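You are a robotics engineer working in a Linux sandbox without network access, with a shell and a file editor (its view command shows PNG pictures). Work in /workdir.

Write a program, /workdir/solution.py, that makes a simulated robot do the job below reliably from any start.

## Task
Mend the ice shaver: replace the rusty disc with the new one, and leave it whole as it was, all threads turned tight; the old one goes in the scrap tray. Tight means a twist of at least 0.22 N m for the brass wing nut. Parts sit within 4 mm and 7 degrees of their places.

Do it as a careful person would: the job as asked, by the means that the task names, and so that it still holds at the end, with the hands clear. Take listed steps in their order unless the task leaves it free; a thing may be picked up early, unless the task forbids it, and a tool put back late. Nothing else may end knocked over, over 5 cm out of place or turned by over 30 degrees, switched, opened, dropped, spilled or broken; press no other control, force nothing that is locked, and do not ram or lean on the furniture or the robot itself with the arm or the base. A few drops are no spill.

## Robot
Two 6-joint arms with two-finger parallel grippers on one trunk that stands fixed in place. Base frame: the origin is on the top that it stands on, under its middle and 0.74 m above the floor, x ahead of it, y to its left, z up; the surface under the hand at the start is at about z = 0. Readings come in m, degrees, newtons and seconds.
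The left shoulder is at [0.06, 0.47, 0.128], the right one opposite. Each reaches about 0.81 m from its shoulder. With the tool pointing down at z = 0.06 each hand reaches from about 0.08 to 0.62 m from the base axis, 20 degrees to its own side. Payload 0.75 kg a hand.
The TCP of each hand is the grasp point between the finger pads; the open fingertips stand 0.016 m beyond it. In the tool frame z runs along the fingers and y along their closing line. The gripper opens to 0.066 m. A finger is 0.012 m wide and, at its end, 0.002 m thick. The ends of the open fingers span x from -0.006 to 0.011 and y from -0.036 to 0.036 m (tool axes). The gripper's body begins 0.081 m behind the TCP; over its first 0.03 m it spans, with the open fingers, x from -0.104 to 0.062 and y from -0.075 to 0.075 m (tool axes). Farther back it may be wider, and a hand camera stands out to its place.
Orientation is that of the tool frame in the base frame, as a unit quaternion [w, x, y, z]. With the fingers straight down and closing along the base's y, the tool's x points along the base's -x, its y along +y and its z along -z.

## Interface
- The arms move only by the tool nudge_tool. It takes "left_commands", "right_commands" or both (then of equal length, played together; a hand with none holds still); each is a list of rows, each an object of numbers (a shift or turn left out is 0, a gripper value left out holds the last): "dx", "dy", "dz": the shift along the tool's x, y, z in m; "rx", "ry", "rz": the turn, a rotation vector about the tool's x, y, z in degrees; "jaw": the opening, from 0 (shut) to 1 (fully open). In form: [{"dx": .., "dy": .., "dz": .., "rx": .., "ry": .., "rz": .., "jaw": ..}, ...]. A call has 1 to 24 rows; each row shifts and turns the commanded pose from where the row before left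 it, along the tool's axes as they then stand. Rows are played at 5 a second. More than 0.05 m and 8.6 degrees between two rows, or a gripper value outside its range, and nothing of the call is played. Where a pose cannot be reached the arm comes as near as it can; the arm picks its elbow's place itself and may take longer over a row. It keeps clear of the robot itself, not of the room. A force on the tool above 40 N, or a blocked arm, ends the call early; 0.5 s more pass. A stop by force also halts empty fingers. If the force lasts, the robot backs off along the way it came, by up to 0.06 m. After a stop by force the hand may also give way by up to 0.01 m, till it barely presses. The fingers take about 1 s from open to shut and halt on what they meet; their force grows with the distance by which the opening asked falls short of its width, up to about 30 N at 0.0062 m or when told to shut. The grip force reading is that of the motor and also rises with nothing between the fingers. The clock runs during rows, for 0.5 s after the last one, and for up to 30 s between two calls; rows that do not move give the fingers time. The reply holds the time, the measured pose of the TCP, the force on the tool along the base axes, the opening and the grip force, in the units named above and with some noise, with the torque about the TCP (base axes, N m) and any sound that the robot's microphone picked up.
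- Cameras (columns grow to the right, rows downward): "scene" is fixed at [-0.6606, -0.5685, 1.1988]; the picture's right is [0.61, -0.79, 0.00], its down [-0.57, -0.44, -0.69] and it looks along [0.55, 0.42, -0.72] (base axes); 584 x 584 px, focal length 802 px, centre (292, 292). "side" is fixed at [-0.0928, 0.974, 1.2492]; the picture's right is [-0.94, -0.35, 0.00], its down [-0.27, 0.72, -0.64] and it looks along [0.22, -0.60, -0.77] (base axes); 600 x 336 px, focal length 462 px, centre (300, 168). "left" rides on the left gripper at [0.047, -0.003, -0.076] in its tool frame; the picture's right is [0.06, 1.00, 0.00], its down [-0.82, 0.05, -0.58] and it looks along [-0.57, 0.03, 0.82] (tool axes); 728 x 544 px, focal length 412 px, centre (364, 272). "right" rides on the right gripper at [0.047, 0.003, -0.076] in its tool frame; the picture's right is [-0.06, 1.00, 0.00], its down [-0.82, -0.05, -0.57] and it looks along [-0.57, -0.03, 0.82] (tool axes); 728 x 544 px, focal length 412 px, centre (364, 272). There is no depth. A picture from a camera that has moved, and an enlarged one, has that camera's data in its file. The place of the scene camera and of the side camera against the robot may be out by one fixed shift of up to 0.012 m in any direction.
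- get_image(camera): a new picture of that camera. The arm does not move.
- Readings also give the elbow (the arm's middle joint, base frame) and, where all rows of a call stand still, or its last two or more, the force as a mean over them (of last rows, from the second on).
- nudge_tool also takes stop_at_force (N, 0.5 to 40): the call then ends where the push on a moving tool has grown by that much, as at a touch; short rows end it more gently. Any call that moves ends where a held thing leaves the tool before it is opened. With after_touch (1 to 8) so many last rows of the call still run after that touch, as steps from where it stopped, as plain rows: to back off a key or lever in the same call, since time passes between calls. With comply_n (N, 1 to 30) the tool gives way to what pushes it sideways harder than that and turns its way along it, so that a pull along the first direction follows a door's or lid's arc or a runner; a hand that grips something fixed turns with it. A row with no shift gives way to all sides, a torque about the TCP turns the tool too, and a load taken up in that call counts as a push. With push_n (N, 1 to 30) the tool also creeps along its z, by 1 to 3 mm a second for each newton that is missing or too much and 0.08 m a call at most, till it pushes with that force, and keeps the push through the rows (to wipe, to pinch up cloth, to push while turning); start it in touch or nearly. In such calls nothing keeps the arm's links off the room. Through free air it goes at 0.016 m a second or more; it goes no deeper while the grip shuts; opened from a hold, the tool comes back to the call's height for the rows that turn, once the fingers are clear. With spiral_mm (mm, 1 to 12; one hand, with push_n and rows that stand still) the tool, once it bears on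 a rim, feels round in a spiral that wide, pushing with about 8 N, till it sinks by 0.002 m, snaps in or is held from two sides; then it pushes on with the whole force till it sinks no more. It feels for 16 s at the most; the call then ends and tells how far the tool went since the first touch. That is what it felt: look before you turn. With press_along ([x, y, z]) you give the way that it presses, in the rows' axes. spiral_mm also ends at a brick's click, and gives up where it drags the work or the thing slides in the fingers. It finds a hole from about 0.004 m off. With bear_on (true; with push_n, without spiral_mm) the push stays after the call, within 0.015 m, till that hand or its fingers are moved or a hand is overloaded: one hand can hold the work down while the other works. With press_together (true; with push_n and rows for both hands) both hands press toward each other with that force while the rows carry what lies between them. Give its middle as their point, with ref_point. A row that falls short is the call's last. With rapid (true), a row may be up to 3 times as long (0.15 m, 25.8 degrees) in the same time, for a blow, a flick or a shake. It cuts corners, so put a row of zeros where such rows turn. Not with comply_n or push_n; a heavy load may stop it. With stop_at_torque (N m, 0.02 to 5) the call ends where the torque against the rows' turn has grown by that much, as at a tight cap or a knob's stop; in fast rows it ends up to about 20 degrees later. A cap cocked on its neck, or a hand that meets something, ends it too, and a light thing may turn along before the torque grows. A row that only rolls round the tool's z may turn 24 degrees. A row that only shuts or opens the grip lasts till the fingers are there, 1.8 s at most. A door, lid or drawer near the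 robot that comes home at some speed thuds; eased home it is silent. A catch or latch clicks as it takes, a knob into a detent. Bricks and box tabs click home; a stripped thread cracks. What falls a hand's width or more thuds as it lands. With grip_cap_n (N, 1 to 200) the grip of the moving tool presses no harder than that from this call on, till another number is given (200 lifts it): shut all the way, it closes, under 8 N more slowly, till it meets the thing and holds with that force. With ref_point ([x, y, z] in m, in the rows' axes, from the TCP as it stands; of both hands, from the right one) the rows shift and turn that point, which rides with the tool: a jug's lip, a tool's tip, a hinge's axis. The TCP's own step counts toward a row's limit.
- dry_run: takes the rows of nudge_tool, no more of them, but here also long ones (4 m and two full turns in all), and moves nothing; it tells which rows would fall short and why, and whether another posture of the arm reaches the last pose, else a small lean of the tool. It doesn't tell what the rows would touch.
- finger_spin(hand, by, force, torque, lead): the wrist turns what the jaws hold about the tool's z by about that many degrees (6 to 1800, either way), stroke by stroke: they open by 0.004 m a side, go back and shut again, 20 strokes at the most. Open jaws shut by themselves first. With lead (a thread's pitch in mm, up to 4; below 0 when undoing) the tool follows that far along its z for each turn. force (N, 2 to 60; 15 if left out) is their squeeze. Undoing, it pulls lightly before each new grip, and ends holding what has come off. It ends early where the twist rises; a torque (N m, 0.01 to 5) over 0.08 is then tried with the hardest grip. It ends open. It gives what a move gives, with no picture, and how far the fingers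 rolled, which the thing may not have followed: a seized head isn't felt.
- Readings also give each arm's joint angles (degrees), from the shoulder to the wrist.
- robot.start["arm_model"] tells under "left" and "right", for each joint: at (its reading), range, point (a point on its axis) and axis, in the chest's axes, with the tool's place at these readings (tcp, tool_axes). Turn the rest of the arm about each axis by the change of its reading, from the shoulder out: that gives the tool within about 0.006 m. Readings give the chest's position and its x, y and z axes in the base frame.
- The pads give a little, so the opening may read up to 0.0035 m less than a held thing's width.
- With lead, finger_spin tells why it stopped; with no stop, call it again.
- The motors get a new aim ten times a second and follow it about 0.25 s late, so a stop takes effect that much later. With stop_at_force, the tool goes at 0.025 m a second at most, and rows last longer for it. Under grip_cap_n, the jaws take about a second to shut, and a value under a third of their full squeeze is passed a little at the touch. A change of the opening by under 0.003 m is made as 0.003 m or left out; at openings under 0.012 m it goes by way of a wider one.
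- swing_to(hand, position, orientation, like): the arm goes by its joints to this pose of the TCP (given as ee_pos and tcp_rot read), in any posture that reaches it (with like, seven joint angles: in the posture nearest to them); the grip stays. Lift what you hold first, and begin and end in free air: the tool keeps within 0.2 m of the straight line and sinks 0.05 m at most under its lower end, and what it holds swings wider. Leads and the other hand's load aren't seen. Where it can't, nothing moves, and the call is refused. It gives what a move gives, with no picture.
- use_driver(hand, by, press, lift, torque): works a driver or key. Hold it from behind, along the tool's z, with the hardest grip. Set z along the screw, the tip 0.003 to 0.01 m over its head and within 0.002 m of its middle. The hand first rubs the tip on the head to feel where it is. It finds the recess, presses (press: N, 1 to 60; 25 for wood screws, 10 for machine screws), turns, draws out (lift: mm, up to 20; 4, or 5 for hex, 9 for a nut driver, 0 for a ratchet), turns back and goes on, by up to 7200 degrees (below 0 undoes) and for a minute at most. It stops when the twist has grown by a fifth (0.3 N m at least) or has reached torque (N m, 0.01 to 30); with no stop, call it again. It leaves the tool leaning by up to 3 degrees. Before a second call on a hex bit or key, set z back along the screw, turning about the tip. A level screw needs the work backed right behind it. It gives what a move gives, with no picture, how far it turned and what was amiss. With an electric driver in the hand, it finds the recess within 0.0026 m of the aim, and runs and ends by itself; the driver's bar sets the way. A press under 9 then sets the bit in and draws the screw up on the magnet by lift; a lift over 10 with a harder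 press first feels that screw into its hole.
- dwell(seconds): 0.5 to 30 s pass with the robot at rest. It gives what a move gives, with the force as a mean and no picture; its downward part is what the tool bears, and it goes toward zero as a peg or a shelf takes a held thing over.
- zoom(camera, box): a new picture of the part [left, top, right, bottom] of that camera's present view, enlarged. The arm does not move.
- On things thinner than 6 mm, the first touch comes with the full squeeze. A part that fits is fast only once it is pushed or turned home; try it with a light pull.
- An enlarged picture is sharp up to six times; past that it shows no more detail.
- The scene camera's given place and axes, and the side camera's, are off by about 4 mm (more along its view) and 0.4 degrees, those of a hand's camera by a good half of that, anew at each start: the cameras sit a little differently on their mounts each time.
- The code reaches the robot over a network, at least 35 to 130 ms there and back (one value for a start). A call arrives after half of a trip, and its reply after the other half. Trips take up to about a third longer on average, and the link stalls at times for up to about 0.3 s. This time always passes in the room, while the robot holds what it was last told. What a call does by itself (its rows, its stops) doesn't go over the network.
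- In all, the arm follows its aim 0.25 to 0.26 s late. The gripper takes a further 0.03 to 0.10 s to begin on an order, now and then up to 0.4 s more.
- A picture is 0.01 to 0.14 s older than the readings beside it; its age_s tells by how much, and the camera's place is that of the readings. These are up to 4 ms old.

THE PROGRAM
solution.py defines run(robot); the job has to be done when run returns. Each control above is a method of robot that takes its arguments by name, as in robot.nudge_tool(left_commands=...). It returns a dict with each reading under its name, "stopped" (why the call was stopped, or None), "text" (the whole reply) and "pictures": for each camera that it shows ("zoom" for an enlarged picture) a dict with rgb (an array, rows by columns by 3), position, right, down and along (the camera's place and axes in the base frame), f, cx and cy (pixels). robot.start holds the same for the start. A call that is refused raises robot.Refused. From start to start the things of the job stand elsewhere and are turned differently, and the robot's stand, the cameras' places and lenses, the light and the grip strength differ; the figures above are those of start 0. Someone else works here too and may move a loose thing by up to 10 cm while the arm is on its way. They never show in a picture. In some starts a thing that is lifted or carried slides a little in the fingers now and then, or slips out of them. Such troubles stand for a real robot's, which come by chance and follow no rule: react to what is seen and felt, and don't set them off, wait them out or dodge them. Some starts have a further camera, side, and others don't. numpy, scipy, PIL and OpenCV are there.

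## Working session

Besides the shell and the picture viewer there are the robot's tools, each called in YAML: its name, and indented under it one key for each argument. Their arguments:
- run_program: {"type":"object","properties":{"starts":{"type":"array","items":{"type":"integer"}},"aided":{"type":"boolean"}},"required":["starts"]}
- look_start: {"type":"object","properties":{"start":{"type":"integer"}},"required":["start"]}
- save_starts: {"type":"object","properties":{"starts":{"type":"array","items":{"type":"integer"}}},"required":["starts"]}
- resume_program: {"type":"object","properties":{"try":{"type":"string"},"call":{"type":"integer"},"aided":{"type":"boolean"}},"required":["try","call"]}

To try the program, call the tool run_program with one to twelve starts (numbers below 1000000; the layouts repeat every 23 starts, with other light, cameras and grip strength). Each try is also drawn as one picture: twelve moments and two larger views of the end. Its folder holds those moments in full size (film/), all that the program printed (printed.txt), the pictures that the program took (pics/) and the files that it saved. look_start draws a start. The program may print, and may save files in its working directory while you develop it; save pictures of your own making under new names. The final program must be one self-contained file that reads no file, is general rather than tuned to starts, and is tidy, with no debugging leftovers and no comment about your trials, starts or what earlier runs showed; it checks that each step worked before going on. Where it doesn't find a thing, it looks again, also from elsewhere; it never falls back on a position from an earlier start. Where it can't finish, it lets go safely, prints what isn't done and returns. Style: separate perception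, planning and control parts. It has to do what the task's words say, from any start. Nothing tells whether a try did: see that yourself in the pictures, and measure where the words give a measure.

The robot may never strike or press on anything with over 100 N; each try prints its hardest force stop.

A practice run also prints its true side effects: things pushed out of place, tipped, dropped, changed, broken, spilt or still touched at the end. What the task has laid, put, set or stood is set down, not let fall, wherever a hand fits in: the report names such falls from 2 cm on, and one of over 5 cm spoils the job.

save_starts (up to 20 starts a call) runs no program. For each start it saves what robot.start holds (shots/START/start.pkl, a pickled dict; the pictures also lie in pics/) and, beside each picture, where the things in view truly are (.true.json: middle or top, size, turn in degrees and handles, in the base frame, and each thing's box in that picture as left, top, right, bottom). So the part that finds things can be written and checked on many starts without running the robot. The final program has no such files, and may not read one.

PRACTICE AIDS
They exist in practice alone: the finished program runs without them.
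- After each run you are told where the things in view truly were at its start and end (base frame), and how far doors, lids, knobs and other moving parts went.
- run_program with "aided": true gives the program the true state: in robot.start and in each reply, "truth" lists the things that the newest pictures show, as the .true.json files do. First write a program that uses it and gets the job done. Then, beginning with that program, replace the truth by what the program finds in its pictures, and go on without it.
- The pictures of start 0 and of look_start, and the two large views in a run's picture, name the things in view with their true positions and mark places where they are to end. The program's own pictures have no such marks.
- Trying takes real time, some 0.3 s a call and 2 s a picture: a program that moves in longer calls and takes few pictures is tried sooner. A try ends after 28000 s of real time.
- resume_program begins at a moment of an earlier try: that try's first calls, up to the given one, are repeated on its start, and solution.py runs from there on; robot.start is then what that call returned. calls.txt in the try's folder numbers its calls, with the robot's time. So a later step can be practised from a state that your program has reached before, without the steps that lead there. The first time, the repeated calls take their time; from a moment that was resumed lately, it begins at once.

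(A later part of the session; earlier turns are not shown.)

```bash
cd /workdir; ./lg 034_start212 420 520 170 | head -150
```

```text
  [ 420   614] locate l ice drum True (115.1 310.6 -0.8 y-89.4 t0.0) true(115 310 0 y-90 t0) err(0.1 0.6 -0.9 y1) | drum 0.99/146 0.2s
== 9 take off the rusty disc (call 420, 621 s real)
  [ 426   630] travel l (-0.0 -2.9 135.5 h-89.9 t0.2) 5 calls miss [-1.0  0.1  0.1 -0.0  0.4 -0.3] 0.2s
  [ 428   630] measure l rusty disc  (-0.0 0.0 82.1 y-0.0 t0.2) true(0 0 82 y0 t0) err(-0.0 0.0 -0.3 y-0) dT [-0.1  0.3 -0.2  0.1 -0.0  0.0] dW [ 0.4 -0.3  0.1] | frame 0
  [ 429   631] settle 1 [-0.4 -0.3 -0.7  0.1  0.1 -0.4]
  [ 433   634] feel_to True (0.1 -3.3 108.0 h-90.1 t0.2) F[ 0.1 -1.6  4.3] lagz [ 0.4 -0.2 -0.1 -0.4] Fz [ 3.2  4.5  4.6  4.3] xy [-0.1  0.4]
  [ 434   635] settle 1 [-0.2  0.2  0.4  0.0  0.0  0.0]
  [ 435   636] jaws 15.2 (0.0 -3.0 104.9 h-89.8 t0.2) F[-0.8  1.1  0.6]
  [ 438   638] measure l rusty disc  (0.4 0.5 104.2 y0.1 t0.1) true(0 0 104 y0 t0) err(0.4 0.5 -0.2 y0) grip (-0.1 -3.1 23.0 h-89.8 t0.0) dT [ 0.0 -0.0  0.2 -0.1 -0.0  0.
  [ 439   638] check_load l rusty disc True (0.4 0.5 104.2 y0.1 t0.2) true(0 0 104 y0 t0) err(0.4 0.5 -0.2 y0) grip (-0.2 -3.0 23.1 h-89.7 t0.3) | disc 0.93/368 0.2s
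  [ 439   638] parking (138.4 -97.0 -0.7 y-90.3 t0.0) 0.1s
  [ 440   641] STOPPED stopped in row 1 (left hand): the held thing left the tool; the commanded pose is now the measured one | time_s: 640.9 / left_ee_pos: [0.1281, 0.09
  [ 440   641] travel l (135.4 -96.8 72.3 h-180.0 t0.3) 1 calls miss [135.1 -93.4 -79.1   0.1  -0.3 -90.2] 0.1s
    stopped in row 1 (left hand): the held thing left the tool; the commanded pose is now the measured one
  [ 447   647] feel_to True (0.1 -3.0 190.2 h-89.8 t0.2) F[ 0.4 -1.7 -5.6] lagz [ 1.9  1.8  2.0  1.2  1.1] Fz [-6.0 -5.0 -6.5 -6.0 -5.6] xy [ 0.2 -0.4]
  [ 450   651] travel l (0.0 -3.0 135.5 h-90.0 t0.0) 2 calls miss [ 0.2 -0.3  0.4 -0.2  0.1 -0.1] 0.1s
  [ 452   651] measure l rusty disc  (-0.0 0.1 82.1 y0.0 t0.2) true(0 0 82 y0 t0) err(-0.0 0.1 -0.3 y0) dT [ 0.2  0.2 -0.1  0.1 -0.0  0.1] dW [ 0.1 -0.2 -0.2] | frame 0.8
  [ 453   652] settle 1 [-0.6 -1.0  1.0 -0.4 -0.0 -0.1]
  [ 456   655] feel_to True (0.7 -3.2 108.7 h-89.8 t0.1) F[ 0.4 -0.2  4.4] lagz [-1.2 -1.3 -1.1] Fz [ 4.9  3.6  4.4] xy [-0.7  0.3]
  [ 458   656] settle 2 [-0.2 -0.3  0.2 -0.2 -0.0 -0.2]
  [ 459   658] jaws 15.2 (0.4 -2.5 105.4 h-89.8 t0.2) F[ 1.1 -4.4  0.4]
  [ 462   660] measure l rusty disc  (0.4 0.6 105.3 y0.0 t0.2) true(0 0 105 y0 t0) err(0.4 0.6 -0.1 y0) grip (-0.1 -2.6 23.3 h-89.9 t0.3) dT [-0.4 -0.1  0.1 -0.1  0.0  0.
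  [ 463   660] check_load l rusty disc True (0.4 0.6 105.3 y0.0 t0.2) true(1 0 105 y0 t0) err(-0.5 0.6 -0.1 y0) grip (-0.2 -2.6 23.3 h-89.8 t0.3) | disc 0.93/367 0.2s
  [ 463   660] parking (90.5 -169.0 -0.6 y-30.2 t0.0) 0.1s
  [ 465   665] STOPPED stopped in row 9 (left hand): the held thing left the tool; the commanded pose is now the measured one | time_s: 665.2 / left_ee_pos: [0.1575, 0.02
  [ 465   665] travel l (89.0 -171.2 72.6 h-120.0 t0.3) 2 calls miss [  59.5 -105.4 -145.4    0.2   -0.0  -21.7] 0.1s
    stopped in row 9 (left hand): the held thing left the tool; the commanded pose is now the measured one
  [ 471   670] feel_to True (29.9 -64.6 255.9 h-98.1 t0.4) F[-2.0 13.3 -7.7] lagz [ 2.7  2.7  4.0  2.0] Fz [-5.9 -6.4 -6.3 -7.7] xy [-0.4 -1.2]
  [ 474   676] travel l (0.0 -3.0 135.5 h-90.0 t0.0) 2 calls miss [ 0.3 -0.1  0.7 -0.3 -0.1 -0.4] 0.1s
  [ 476   676] measure l rusty disc  (-2.5 -5.7 81.1 y-1.7 t3.7) true(3 -15 62 y24 t30) err(-6.1 9.3 -10.3 y-26) dT [ 0.1  0.1 -0.2 -0.1  0.0 -0.0] dW [ 0.1 -0.2 -0.1] | 
  [ 479   680] settle 3 [-1.0  0.2  0.7  0.3  0.2 -0.3]
  [ 482   682] feel_to True (-3.7 -10.2 109.7 h-91.7 t3.7) F[-0.8 -1.0 11.8] lagz [-0.0 -0.7 -3.2] Fz [  1.6   4.6  11.8] xy [-0.5  1.5]
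  [ 491   689] STOPPED stopped in row 1 (left hand): the force on the tool passed its limit at 42 N (the readings are from after the stop); the commanded pose is now the 
  [ 491   689] settle 9 [-0.4  1.2 -5.0  1.0  0.3 -0.0]
    stopped in row 1 (left hand): the force on the tool passed its limit at 42 N (the readings are from after the stop); the commanded pose is now the measured one
  [ 497   694] feel_to True (-3.4 -9.5 146.5 h-92.0 t4.0) F[ 0.9 -1.6 -6.8] lagz [ 2.9  2.1  1.9  2.4  3.1] Fz [-5.4 -6.0 -5.7 -5.8 -6.8] xy [-0.3 -0.2]
  [ 500   697] travel l (-4.2 -8.7 134.6 h-91.7 t3.7) 2 calls miss [ 0.3  0.0  2.0 -0.1 -0.1  0.2] 0.1s
  [ 502   697] measure l rusty disc FAIL (-2.5 -5.7 81.1 y-1.7 t3.7) true(3 -15 62 y24 t30) err(-6.1 9.3 -10.3 y-26) dT [-0.1  0.2  0.2 -0.1  0.0 -0.0] dW [-0.1 -0.1  0.1
    the rusty disc is not seen at the shaver
  [ 508   703] feel_to True (-4.8 -7.4 171.1 h-91.8 t3.5) F[ 0.0 -1.1 -6.0] lagz [ 1.0 -0.1  0.6  1.3  1.3] Fz [-6.1 -5.8 -6.3 -6.3 -6.0] xy [ 0.3 -0.9]
  [ 511   706] travel l (-4.2 -8.7 134.6 h-91.7 t3.7) 2 calls miss [ 0.4 -0.3 -0.2 -0.1 -0.0  0.1] 0.1s
  [ 513   706] measure l rusty disc FAIL (-2.5 -5.7 81.1 y-1.7 t3.7) true(3 -15 62 y24 t30) err(-6.1 9.3 -10.3 y-26) dT [ 0.2 -0.0 -0.0 -0.1  0.0  0.0] dW [ 0.1  0.0  0.0
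    the rusty disc is not seen at the shaver
  [ 519   712] feel_to True (-4.8 -7.5 172.0 h-91.8 t3.7) F[ 0.2 -1.9 -6.0] lagz [ 2.0  1.2  1.8  1.4  2.3] Fz [-6.2 -6.3 -6.5 -6.5 -6.0] xy [ 0.3 -0.8]
```

```bash
cd /workdir; python3 dev/replay.py 034_start212 476 502 | cut -c1-260; cat dev/harness.py | head -150
```

```text
476:   [ 476     0] measure l rusty disc  (-2.5 -5.7 81.1 y-1.7 t3.7) true(3 -15 62 y24 t30) err(-6.1 9.3 -10.3 y-26) dT [ 0.1  0.1 -0.2 -0.1  0.0 -0.0] dW [ 0.1 -0.2 -0.1] | 0.68 0.59 0.52 0.56 0.63 /437 0.8s
502:   [ 502     0] measure l rusty disc FAIL (-2.5 -5.7 81.1 y-1.7 t3.7) true(3 -15 62 y24 t30) err(-6.1 9.3 -10.3 y-26) dT [-0.1  0.2  0.2 -0.1  0.0 -0.0] dW [-0.1 -0.1  0.1] | 0.72 0.43 0.47 0.53 0.53 /384 0.8s
502:     the rusty disc is not seen at the shaver
import pickle,time,traceback,os,sys,functools
import numpy as np, cv2
import sol
from sol import *
np.set_printoptions(precision=1,suppress=True,linewidth=200,floatmode='fixed',sign=' ')
S6=np.repeat([1000,1],3)
class G: n=0; t=0; truth=[]; origin=None; pics=[]; depth=0; job=None; last=None; fits=[]; live=False; steps=[]
import builtins
def both(*a,**k):
    if G.live:
        with open('log.txt','a') as f: builtins.print(*a,file=f)
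    if not G.live or not str(a[0]).startswith(('  [','==')): builtins.print('%d:'%G.n,*a,flush=True)
print=sol.print=both
def log(*a): print('  [%4d %5.0f]'%(G.n,G.t),*a)
class Wrap:
    def __init__(s,robot): s.r=robot; s.start=robot.start; s.Refused=robot.Refused
    def __getattr__(s,name):
        def f(**k):
            G.n+=1; r=getattr(s.r,name)(**k)
            G.t=r.get('time_s',G.t)
            if r.get('truth'): G.truth=r['truth']
            if name in('get_image','zoom'):
                (c,p),=r['pictures'].items(); G.pics.append((G.n,c,{k:v for k,v in p.items() if k!='rgb'}))
            else: G.last=r
            tx=r.get('text','')
            if r.get('stopped'): log('STOPPED',r['stopped'],'|',tx[:300].replace('\n',' / '))
            elif any(w in tx for w in('sound','thud','click','crack','short','reach')): log('TEXT',[l for l in tx.split('\n') if any(w in l for w in('sound','thud','click','crack','short','reach'))])
            return r
        return f
sol.Link.__getstate__=lambda s:{k:v for k,v in s.__dict__.items() if k not in('robot','start')}
def fmt(P): return '(%.1f %.1f %.1f y%.1f t%.1f)'%(*(P[:3,3]*1000),yaw_of(P),tilt_of(P))
def fmtT(T): return '(%.1f %.1f %.1f h%.1f t%.1f)'%(*(T[:3,3]*1000),heading_of(T),180-tilt_of(T))
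TN={WHEEL:'hand wheel',NUTS[0]:'brass wing nut',NUTS[1]:'brass wing nut',LEAFLET:'shaver leaflet'}
def true(name,P):
    ts=[t for t in G.truth if t['name']==TN.get(name,name)]
    if not ts or G.origin is None: return ''
    t=min(ts,key=lambda t:norm(np.array(t['centre'])-G.origin-P[:3,3]))
    c=(np.array(t['centre'])-G.origin)*1000; z=t['foot_top_z'][0]*1000
    me=corners_of([Body(PARTS[name].solids,P)]); mc=apply(P,centre_of(Body(PARTS[name].solids,pose())))*1000
    return 'true(%.0f %.0f %.0f y%.0f t%d) err(%.1f %.1f %.1f y%.0f)'%(c[0],c[1],z,wrap(t['yaw']+90),t['tilt'],*(mc-c),wrap(yaw_of(P)-t['yaw']-90,PARTS[name].period))
_fit=sol.fit
def fit_(pictures,scene,names,movers,reach=6.0):
    r=_fit(pictures,scene,names,movers,reach); G.fits.append((pictures,dict(scene),names,movers,reach,r)); return r
sol.fit=fit_
def short(n): return n[0][0]+str(n[1]) if isinstance(n,tuple) else n.split()[-1][:5] if n not in NUTS else n[0]+'nut'
def sup(r): return ' '.join('%s %.2f/%d'%(short(n),*s) for n,s in r.items())
def eyes(name):
    f=getattr(sol.Eyes,name)
    @functools.wraps(f)
    def g(s,*a):
        top=G.depth==0; G.depth+=1; n0=G.n; t0=time.process_time()
        if top:
            G.fits=[]; pics=G.pics; G.pics=[]
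            blob=pickle.dumps((s,name,a)) if G.live else None
            arm=a[0] if isinstance(a[0],sol.Arm) else None; T0=arm and arm.tool; W0=s.watcher and s.watcher.tool
        r='FAIL'
        try: r=f(s,*a); return r
        finally:
            G.depth-=1
            if top:
                if blob:
                    os.makedirs('snaps',exist_ok=True); G.k=getattr(G,'k',0)+1
                    pickle.dump((blob,G.pics,G.truth,G.origin),open('snaps/%04d_%03d_%s.pkl'%(n0+1,G.k,name),'wb'))
                nm=next((x for x in a if isinstance(x,str)),arm and arm.load and arm.load.name)
                sc=s.scene(); out=[name,arm.side[0] if arm else '',nm or '',(fmt(r) if name=='spot' else '') if isinstance(r,np.ndarray) else '' if r is None else r]
                if nm in sc: out+=[fmt(sc[nm].pose),true(nm,sc[nm].pose)]
                if arm and arm.load: out+=['grip',fmtT(inverse(arm.load.pose))]
                if name in('measure','sight_shaver'): out+=['dT',difference(arm.tool,T0)*S6]
                if name=='measure' and W0 is not None: out+=['dW',difference(s.watcher.tool,W0)[:3]*1000]
                if name=='sight_fingers': out+=[arm.calibration.mount[:3,3]*1000]
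                if name=='find_shaver': out+=[fmt(inverse(s.link.arms[0].calibration.stand))]
                fs=G.fits
                if len(fs)>4: out+=['|',' '.join('%.2f'%overall(x[5].values()).share for x in fs),'/%d'%overall(fs[-1][5].values()).count]
                else: out+=['|',' ; '.join(sup(x[5]) for x in fs)]
                log(*out,'%.1fs'%(time.process_time()-t0))
    setattr(sol.Eyes,name,g)
for n in('find_shaver','sight_fingers','sight_shaver','spot','locate','check_load','measure'): eyes(n)
def traced(cls,name,say):
    f=getattr(cls,name)
    @functools.wraps(f)
    def g(s,*a,**k):
        n0=G.n; t0=time.process_time(); r='FAIL'; G.steps0=len(G.steps)
        try: r=f(s,*a,**k); return r
        finally:
            m=say(s,a,r,G.n-n0,time.process_time()-t0)
            if m: log(name,m)
    setattr(cls,name,g)
def force(arm): return 'F%s'%np.array(G.last[arm.side+'_force'])
traced(sol.Arm,'settle',lambda s,a,r,n,t:n and '%d %s'%(n,difference(a[0],s.tool)*S6))
traced(sol.Arm,'move',lambda s,a,r,n,t:G.steps.append(np.r_[difference(a[0],s.tool)[:3]*1000,G.last[s.side+'_force'][2]]))
traced(sol.Arm,'feel_to',lambda s,a,r,n,t:'%s %s %s lagz %s Fz %s xy %s'%(r,fmtT(s.tool),force(s),np.array(G.steps[-n:])[:,2],np.array(G.steps[-n:])[:,3],np.array(G.steps[-1][:2])))
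traced(sol.Arm,'jaws',lambda s,a,r,n,t:a[0]==0 and '%.1f %s %s'%(s.width*1000,fmtT(s.tool),force(s)))
traced(sol.Arm,'roll',lambda s,a,r,n,t:'%.0f %s tw %.2f lag %.2f w %.1f %s'%(a[0],fmtT(s.tool),s.twist,(s.joints-s.aim)[5],s.width*1000,force(s)))
traced(sol.Arm,'steady_twist',lambda s,a,r,n,t:'%.3f'%r)
traced(sol.Worker,'travel',lambda s,a,r,n,t:'%s %s %d calls miss %s %.1fs'%(a[0].side[0],fmtT(a[1]),n,difference(a[1],a[0].tool)*S6,t))
traced(sol.Planner,'parking',lambda s,a,r,n,t:'%s %.1fs'%(fmt(r) if isinstance(r,np.ndarray) else r,t))
traced(sol.NutDriver,'yields',lambda s,a,r,n,t:'%s %s %s'%(r,fmtT(s.arm.tool),force(s.arm)))
_send=sol.Arm.send
def send_(s,rows,aims,**k):
    j0=s.joints; a0=s.aim
    try: return _send(s,rows,aims,**k)
    finally:
        with open('trace.txt','a') as f:
            f.write('%d %.2f %s %d '%(G.n,G.t,s.side[0],len(rows))+' '.join('%.3f'%v for v in np.r_[a0,s.aim,j0,s.joints,s.middle,s.band,G.last[s.side+'_force'],G.last[s.side+'_wrist_torque']])+' '+(s.load.name.replace(' ','_') if s.load else '-')+'\n')
sol.Arm.send=send_
def run(robot,state,last):
    G.live=True
    w=Wrap(robot); first=0
    if state:
        job,first,G.n,G.origin,start=pickle.load(open(state,'rb')); job.link.robot=w; job.link.start=start
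        for a in job.link.arms: a.read(robot.start); a.__dict__.setdefault('shut',False)
        job.planner.__dict__.setdefault('shunned',[])
        for n,b in job.bench.bodies.items():
            if n in PARTS: job.bench.put(n,b.pose)
    else:
        job=Job(w)
        G.truth=robot.start.get('truth',[])
        c=[t for t in G.truth if t['name']=='cross bar']
        if c: G.origin=np.array([*np.round(c[0]['centre'][:2],2),0])
    pickle.dump(job.link.start,open('start.pkl','wb'))
    if isinstance(last,str):
        try: exec(open(last).read(),{**globals(),'job':job})
        except Exception: print(traceback.format_exc())
        return
    steps=job.steps(); t0=time.time()
    try:
        for i,(title,step) in enumerate(steps):
            if i<first: continue
            pickle.dump((job,i,G.n,G.origin,job.link.start),open('state_%d.pkl'%i,'wb'))
            print('== %d %s (call %d, %.0f s real)'%(i,title,G.n,time.time()-t0),flush=True)
            if i>last: return
            if not job.attempt(step):
                print('NOT DONE'); job.give_up(); return
        print('DONE (call %d, %.0f s real, cpu %.0f)'%(G.n,time.time()-t0,time.process_time()))
    except Exception: print(traceback.format_exc())
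```

View /tmp/a.png

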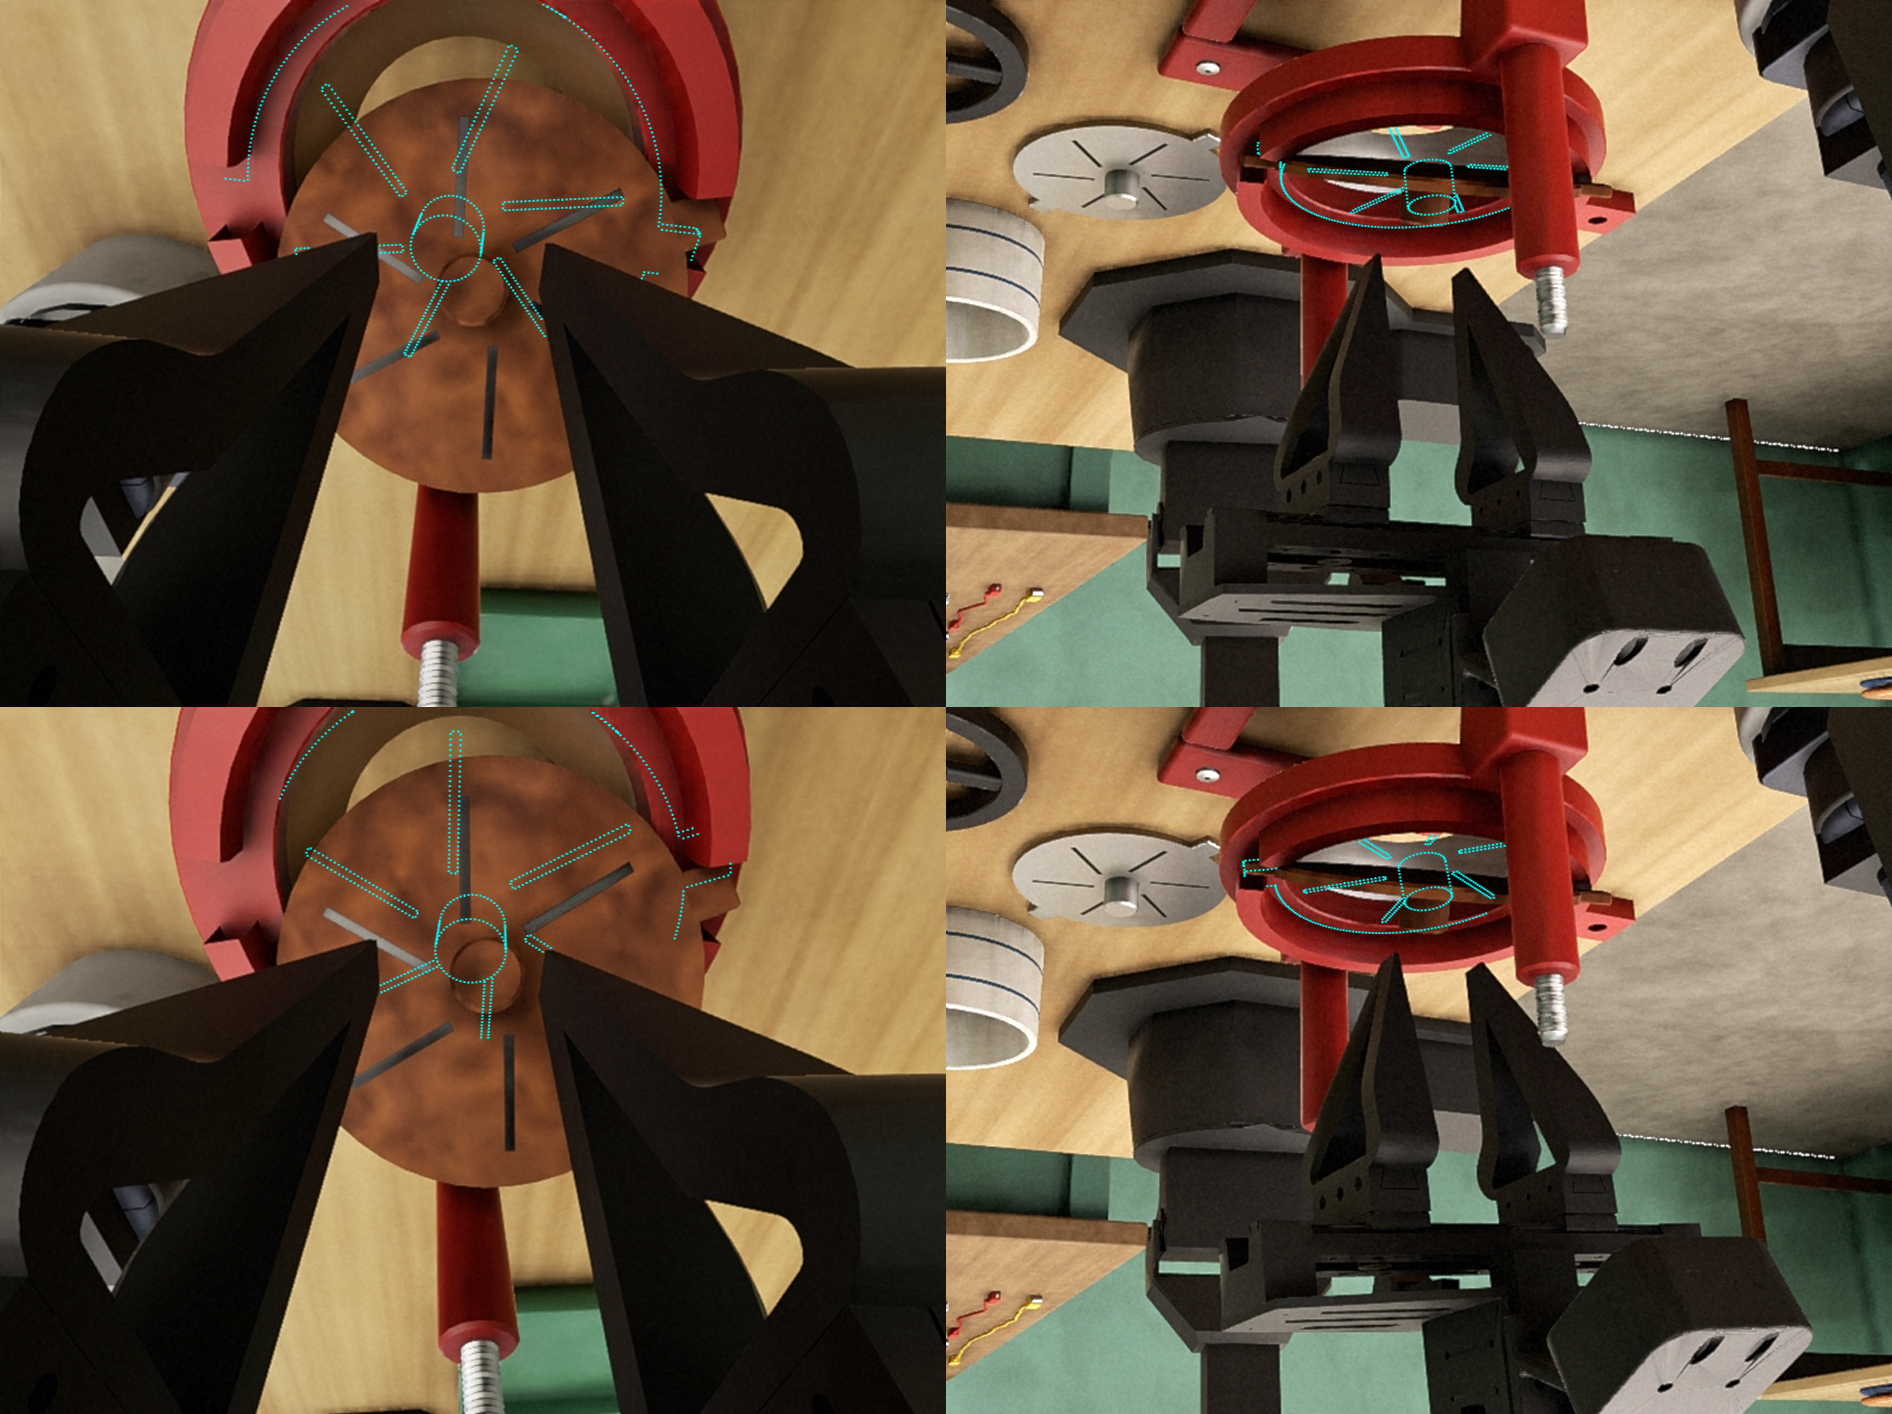

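```bash
cd /workdir; ./lg 034_start204 790 850 200; echo ......; ./lg 034_start204 1010 1035 200; echo .....;  ./lg 034_start204 1070 1095 200
```

```text
  [ 790   988] settle 1 [ 0.4 -0.2  0.1 -0.1  0.0 -0.4]
  [ 793   990] feel_to True (-21.7 179.8 21.1 h-171.7 t0.3) F[ 0.3 -0.4  4.6] lagz [-0.2  0.1  0.3] Fz [ 4.6  5.2  4.6] xy [ 0.4  0.4]
  [ 800   996] settle 7 [-0.1  0.3 -0.5 -0.1  0.0 -0.3]
  [ 801   997] jaws 15.9 (-21.0 179.8 20.0 h-171.6 t0.2) F[ 1.0 -0.9  0.2]
  [ 803   999] check_load l left wing nut True (-21.4 179.8 53.3 y-80.5 t0.6) true(-22 180 52 y-82 t0) err(0.5 -0.1 0.5 y1) grip (-0.1 -0.2 19.0 h-91.1 t0.5) | lnut 0.98/115 0.1s
  [ 809  1018] travel l (0.3 78.2 208.2 h45.0 t0.0) 6 calls miss [-1.0 -0.3 -1.0 -0.2  0.1 -0.0] 0.3s
  [ 811  1018] measure l left wing nut  (1.2 78.3 189.7 y134.2 t0.8) true(1 78 190 y135 t0) err(0.2 0.5 -0.1 y-1) grip (-0.0 -0.1 19.1 h-89.2 t1.1) dT [ 0.0  0.1 -0.4 -0.0 -0.2  0.0] dW [-0.2 -0.2  0.
  [ 813  1021] settle 2 [-0.5 -0.1  0.6 -0.3 -0.0 -0.2]
  [ 815  1021] measure l left wing nut  (0.6 78.8 173.8 y134.0 t0.3) true(1 78 173 y135 t1) err(-0.4 0.8 0.0 y-1) grip (-0.1 0.1 19.5 h-88.9 t0.7) dT [-0.1  0.3  0.2  0.1 -0.0 -0.0] dW [-0.1 -0.0  0.0
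  [ 820  1025] settle 5 [ 0.4 -0.1 -0.4 -0.2 -0.0 -0.1]
  [ 824  1029] STOPPED stopped in row 1 (left hand): the force on the tool passed its limit at 40 N (the readings are from after the stop); the commanded pose is now the measured one | time_s: 1028.6 
  [ 824  1029] feel_to FAIL (-1.0 78.1 189.5 h44.9 t0.1) F[-0.3 -1.6 -0.2] lagz [-1.2  0.1 -0.4 -0.7] Fz [ 3.3  4.7 -0.1 -0.2] xy [ 1.0 -0.0]
    stopped in row 1 (left hand): the force on the tool passed its limit at 40 N (the readings are from after the stop); the commanded pose is now the measured one
  [ 830  1033] feel_to True (-1.6 78.5 229.2 h45.1 t0.2) F[-0.6  5.7 -4.2] lagz [ 2.4  2.0  1.1  0.4  0.3] Fz [-5.4 -5.7 -4.7 -5.9 -4.2] xy [ 0.6 -0.3]
  [ 831  1033] check_load l left wing nut True (-1.4 78.4 210.5 y152.6 t4.6) true(0 78 208 y155 t3) err(-0.8 1.0 0.6 y-2) grip (0.7 1.5 18.7 h-107.5 t4.7) | 0.74 0.91 0.61 0.94 0.95 /113 0.4s
  [ 831  1033] parking (62.9 216.0 -1.6 y-12.5 t0.0) 0.1s
  [ 835  1050] travel l (63.9 217.3 67.0 h-120.0 t4.7) 4 calls miss [ 1.1  0.0  0.4  0.0 -0.4  0.2] 0.2s
  [ 836  1050] check_load l left wing nut True (61.8 215.5 47.4 y-10.4 t1.2) true(62 216 46 y-10 t2) err(-0.1 -0.3 0.6 y-0) grip (0.5 1.6 19.3 h-109.8 t3.7) | lnut 1.00/114 0.2s
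  [ 838  1053] settle 1 [ 0.3 -0.2  1.0  0.1  0.0  0.2]
  [ 842  1056] feel_to False (63.9 218.0 18.6 h-122.2 t3.7) F[-0.2  2.3 19.6] lagz [-0.3 -1.0 -1.9 -3.2] Fz [  4.0   5.3  10.5  19.6] xy [-0.1 -0.5]
  [ 845  1059] locate l left wing nut True (62.9 216.4 -0.5 y-11.8 t0.1) true(63 217 0 y-12 t0) err(-0.1 -0.6 -1.3 y0) | lnut 0.99/76 0.1s
  [ 847  1063] travel l (62.7 216.5 109.0 h-101.8 t0.1) 2 calls miss [-1.3 -0.4  1.1 -0.3  0.0 -0.7] 0.1s
  [ 848  1063] locate l left wing nut True (63.0 216.3 -0.6 y-11.5 t0.0) true(63 217 0 y-12 t0) err(0.0 -0.7 -1.4 y1) | lnut 1.00/59 0.1s
......
  [1013  1269] travel l (0.5 -77.6 208.6 h45.0 t0.0) 6 calls miss [-0.5 -0.7  1.0  0.1  0.0 -0.2] 0.3s
  [1015  1269] measure l right wing nut  (0.7 -77.5 188.2 y136.7 t0.7) true(1 -78 188 y136 t0) err(-0.3 0.6 0.4 y1) grip (-0.1 -0.4 19.4 h-91.5 t0.5) dT [ 0.1 -0.1  0.0 -0.1 -0.0  0.1] dW [-0.0  0.2  
  [1019  1273] settle 4 [-0.2 -0.5  0.2  0.2  0.0 -0.0]
  [1021  1273] measure l right wing nut  (0.3 -77.3 174.4 y136.9 t0.5) true(0 -77 174 y136 t0) err(0.2 -0.3 0.6 y1) grip (-0.1 -0.5 19.3 h-91.7 t0.5) dT [-0.0  0.2 -0.2  0.1  0.1  0.1] dW [ 0.0 -0.1  
  [1027  1278] settle 6 [-0.1 -0.2  0.8 -0.0  0.1 -0.3]
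  [1030  1281] STOPPED stopped in row 1 (left hand): the force on the tool passed its limit at 40 N (the readings are from after the stop); the commanded pose is now the measured one | time_s: 1280.8 
  [1030  1281] feel_to FAIL (-0.8 -77.9 190.4 h45.1 t0.0) F[-1.3 13.7 -5.9] lagz [-2.9 -0.8 -1.6] Fz [-6.1  2.4 -5.9] xy [ 1.1  0.2]
    stopped in row 1 (left hand): the force on the tool passed its limit at 40 N (the readings are from after the stop); the commanded pose is now the measured one
.....
  [1074  1343] travel l (0.7 -77.2 209.1 h45.0 t0.0) 6 calls miss [ 0.1 -0.9 -2.1  0.2  0.3  0.2] 0.3s
  [1076  1343] measure l right wing nut  (0.1 -77.0 190.3 y134.9 t1.1) true(0 -77 189 y134 t0) err(0.0 0.2 1.5 y1) grip (-0.0 -0.6 20.6 h-90.1 t0.8) dT [-0.2  0.0 -0.2 -0.1  0.1  0.0] dW [ 0.1  0.1  0
  [1077  1344] settle 1 [-0.1 -0.2 -0.3  0.0  0.2  0.1]
  [1079  1344] measure l right wing nut  (0.6 -77.6 175.1 y135.2 t0.9) true(1 -78 175 y134 t0) err(-0.6 0.4 0.3 y1) grip (-0.1 -0.7 20.4 h-90.2 t0.7) dT [ 0.3  0.1 -0.0  0.0 -0.0  0.1] dW [-0.1 -0.1  
  [1084  1349] settle 5 [ 0.0  0.3 -0.4 -0.0  0.2 -0.0]
  [1088  1352] STOPPED stopped in row 1 (left hand): the force on the tool passed its limit at 40 N (the readings are from after the stop); the commanded pose is now the measured one | time_s: 1351.9 
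  [1088  1352] feel_to FAIL (-0.6 -78.2 191.0 h44.6 t0.1) F[-0.2  2.7 -1.7] lagz [-2.4 -3.3 -0.4 -1.3] Fz [ 5.1  5.0  4.7 -1.7] xy [ 0.9  0.7]
    stopped in row 1 (left hand): the force on the tool passed its limit at 40 N (the readings are from after the stop); the commanded pose is now the measured one
  [1094  1356] feel_to True (-0.6 -77.9 227.5 h44.8 t0.4) F[-2.2 18.4 -8.5] lagz [ 3.1  4.2  3.9  3.6  3.5] Fz [-6.0 -6.8 -7.8 -6.7 -8.5] xy [ 0.0 -0.3]
  [1095  1356] check_load l right wing nut True (-0.8 -77.6 207.2 y159.9 t5.9) true(0 -77 205 y160 t5) err(0.2 0.0 0.3 y-0) grip (1.0 1.9 20.2 h-115.1 t6.0) | 0.58 0.84 0.31 0.97 0.97 /113 0.4s
  [1095  1356] parking (170.4 72.1 -1.3 y25.1 t0.0) 0.1s
```

```bash
cd /workdir; ./lg 034_start206 135 185 200; echo ......; ./lg 034_start206 750 800 200; echo .....;  ./lg 034_start206 1215 1250 200
```

```text
  [ 140   246] settle 10 [ 0.2  0.2 -2.6  0.2 -0.0 -0.0]
  [ 141   247] jaws 16.0 (-0.3 -77.8 183.5 h-90.1 t0.6) F[ 0.2  2.6 -0.2]
  [ 142   249] roll 135 (-0.9 -78.3 183.9 h44.4 t0.5) tw -0.06 lag -0.30 w 14.8 F[  1.3 -12.4   4.9]
  [ 144   253] roll -183 (-0.7 -78.8 184.7 h-138.3 t0.7) tw -0.02 lag 0.73 w 52.8 F[ 1.3 -2.4  1.9]
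  [ 146   253] measure l right wing nut  (-0.1 -77.8 162.8 y110.9 t1.0) true(0 -78 162 y111 t0) err(0.1 0.1 0.0 y-0) dT [ 0.8 -0.2  1.1 -0.1  0.1 -0.0] dW [-0.1  0.0  0.1] | frame 0.93/422 bar 0.90/28
  [ 153   260] settle 7 [-0.1  0.3 -0.8 -0.0 -0.1  0.1]
  [ 154   262] jaws 15.0 (-0.1 -78.3 180.8 h-140.2 t0.2) F[  1.5 -14.0   5.6]
  [ 155   264] roll 185 (0.6 -77.9 181.7 h44.6 t0.2) tw -0.02 lag -0.25 w 14.8 F[ 1.4 -7.1  1.6]
  [ 157   268] roll -183 (0.5 -77.4 179.6 h-137.9 t0.3) tw -0.04 lag 0.76 w 52.8 F[ 1.8 -8.9  2.7]
  [ 159   270] settle 2 [ 0.3 -0.4  0.6 -0.0 -0.3 -0.2]
  [ 160   272] jaws 14.8 (1.2 -77.2 179.1 h-138.0 t0.2) F[ 0.5 -7.8  0.3]
  [ 161   274] roll 183 (-0.6 -79.1 179.7 h44.3 t0.3) tw -0.03 lag -0.28 w 14.8 F[  0.7 -12.0  -0.5]
  [ 163   279] STOPPED stopped in row 9 (left hand): the force on the tool passed its limit at 60 N (the readings are from after the stop); the commanded pose is now the measured one | time_s: 278.6 /
  [ 163   279] roll -183 (-34.5 -60.2 184.8 h-118.5 t4.6) tw -0.05 lag 0.00 w 52.6 F[-1.2  8.5 -2.5]
    stopped in row 9 (left hand): the force on the tool passed its limit at 60 N (the readings are from after the stop); the commanded pose is now the measured one
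  [ 169   284] feel_to True (-32.0 -62.4 221.5 h-118.2 t4.1) F[-0.9 18.1 -7.6] lagz [ 2.4  0.1  1.4  2.4  3.6] Fz [-6.3 -5.2 -6.9 -5.0 -7.6] xy [-1.5  2.2]
  [ 175   299] travel l (0.0 -78.0 213.5 h22.3 t0.0) 5 calls miss [ 1.5 -2.7  2.3 -0.8 -0.0 -0.1] 0.2s
  [ 177   299] measure l right wing nut  (0.0 -78.1 164.5 y142.3 t0.4) true(0 -78 164 y142 t0) err(-0.1 -0.1 0.7 y0) dT [-0.6  0.4 -0.2  0.1 -0.0  0.0] dW [ 0.0 -0.1  0.3] | 0.89 0.78 0.40 0.86 0.84 /
  [ 183   316] travel l (-0.1 -78.1 214.0 h-127.7 t0.4) 5 calls miss [ 0.9 -0.8  0.4 -0.2  0.0  0.2] 0.2s
  [ 185   316] measure l right wing nut  (0.0 -77.9 164.4 y140.6 t0.7) true(0 -78 164 y142 t0) err(-0.1 0.1 0.6 y-1) dT [-0.3 -0.3 -0.2  0.1  0.1  0.0] dW [-0.1  0.1 -0.1] | frame 0.92/422 bar 0.89/25
......
  [ 767  1037] feel_to False (0.7 -5.6 203.6 h-90.0 t1.3) F[ 0.5 -8.6 11.6] lagz [-0.5 -1.5 -2.3 -1.2 -0.8 -0.7 -0.9 -1.9 -2.0 -3.8 -3.2 -3.7 -3.7 -4.0 -3.5 -4.1 -4.4 -6.4 -8.3] Fz [  2.8   4.7   2.7 
  [ 770  1038] measure l press spindle  (1.0 -3.4 93.0 y-0.0 t0.0) true(1 -4 93 y0 t0) err(-0.0 0.6 -0.6 y-0) grip (-0.0 -2.4 111.6 h-90.0 t1.4) dT [ 0.0 -0.2  0.1 -0.1  0.1 -0.0] dW [-0.1  0.1 -0.1] 
  [ 774  1042] measure l press spindle  (0.8 -3.9 92.0 y0.7 t0.4) true(1 -4 92 y0 t0) err(-0.4 0.4 0.4 y1) dT [ 0.4 -0.0  0.1  0.0  0.0 -0.1] dW [-0.0  0.0  0.0] | frame 0.90/529 spind 0.92/170 drum 0
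    the press spindle does not sit right
  [ 778  1047] travel l (0.5 -6.2 233.5 h-89.3 t0.4) 2 calls miss [-0.9 -0.1 -0.0 -0.0 -0.0  0.1] 0.1s
  [ 780  1047] measure l press spindle  (0.8 -3.9 92.0 y0.4 t0.4) true(1 -4 92 y0 t0) err(-0.4 0.4 0.4 y0) dT [-0.3  0.1  0.1 -0.0  0.0 -0.0] dW [-0.0 -0.0  0.1] | frame 0.91/525 spind 0.91/187 drum 0
  [ 782  1050] settle 2 [-0.4  0.6 -1.7  0.3 -0.1  0.0]
  [ 786  1053] feel_to True (-0.8 -6.1 203.4 h-89.8 t0.4) F[-0.6 -2.3  4.1] lagz [ 3.4  0.2  0.4  2.1] Fz [ 5.2  4.3  4.3  4.1] xy [ 1.3 -0.2]
  [ 793  1059] settle 7 [ 0.2  0.4 -0.5  0.0 -0.1  0.3]
  [ 794  1061] jaws 7.4 (0.1 -5.7 204.7 h-89.8 t0.1) F[-0.6  7.6 -0.5]
  [ 797  1066] measure l press spindle  (0.3 -1.0 149.1 y0.2 t0.3) true(0 -2 149 y0 t0) err(-0.0 0.8 0.5 y0) grip (0.0 -2.3 112.2 h-90.0 t0.3) dT [-0.1 -0.2  0.0  0.1 -0.1  0.0] dW [ 0.1 -0.1 -0.1] | 
  [ 799  1069] travel l (0.0 -2.3 270.2 h-90.0 t0.3) 2 calls miss [ 0.8 -0.4  1.5 -0.3 -0.1 -0.3] 0.1s
.....
  [1221  1542] settle 8 [-0.4 -0.3  0.9 -0.2  0.1 -0.1]
  [1222  1543] jaws 14.8 (-0.6 -78.4 186.6 h47.9 t0.4) F[ 0.5 -3.5  0.1]
  [1223  1546] roll -183 (0.8 -77.2 186.1 h-134.2 t0.4) tw 0.07 lag 0.44 w 14.8 F[-1.4 10.6  0.0]
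  [1225  1550] roll 183 (1.1 -77.4 188.0 h48.7 t0.4) tw 0.00 lag -0.35 w 52.8 F[-1.5  9.5 -5.3]
  [1235  1559] settle 10 [-1.2 -1.1  2.6 -0.2  0.0  0.1]
    the hand does not come to rest where it should
  [1241  1564] feel_to True (2.1 -76.0 222.0 h48.8 t0.6) F[-2.2 17.7 -8.2] lagz [ 0.7  0.2  0.5 -0.4  0.6] Fz [-6.6 -6.4 -7.1 -7.2 -8.2] xy [ 0.1 -0.3]
  [1246  1580] travel l (0.0 -78.0 215.1 h-112.2 t0.0) 4 calls miss [ 0.9 -1.7 -0.4 -0.0 -0.0  0.2] 0.2s
  [1248  1580] measure l right wing nut  (-0.2 -77.7 165.4 y-21.9 t0.3) true(0 -78 165 y159 t0) err(-0.2 0.2 0.6 y-1) dT [-0.1 -0.1 -0.8  0.1  0.0 -0.2] dW [ 0.2  0.1 -0.1] | frame 0.89/436 bar 0.95/2
  [1250  1582] settle 2 [-0.5 -1.0  1.5 -0.4  0.0  0.1]
```

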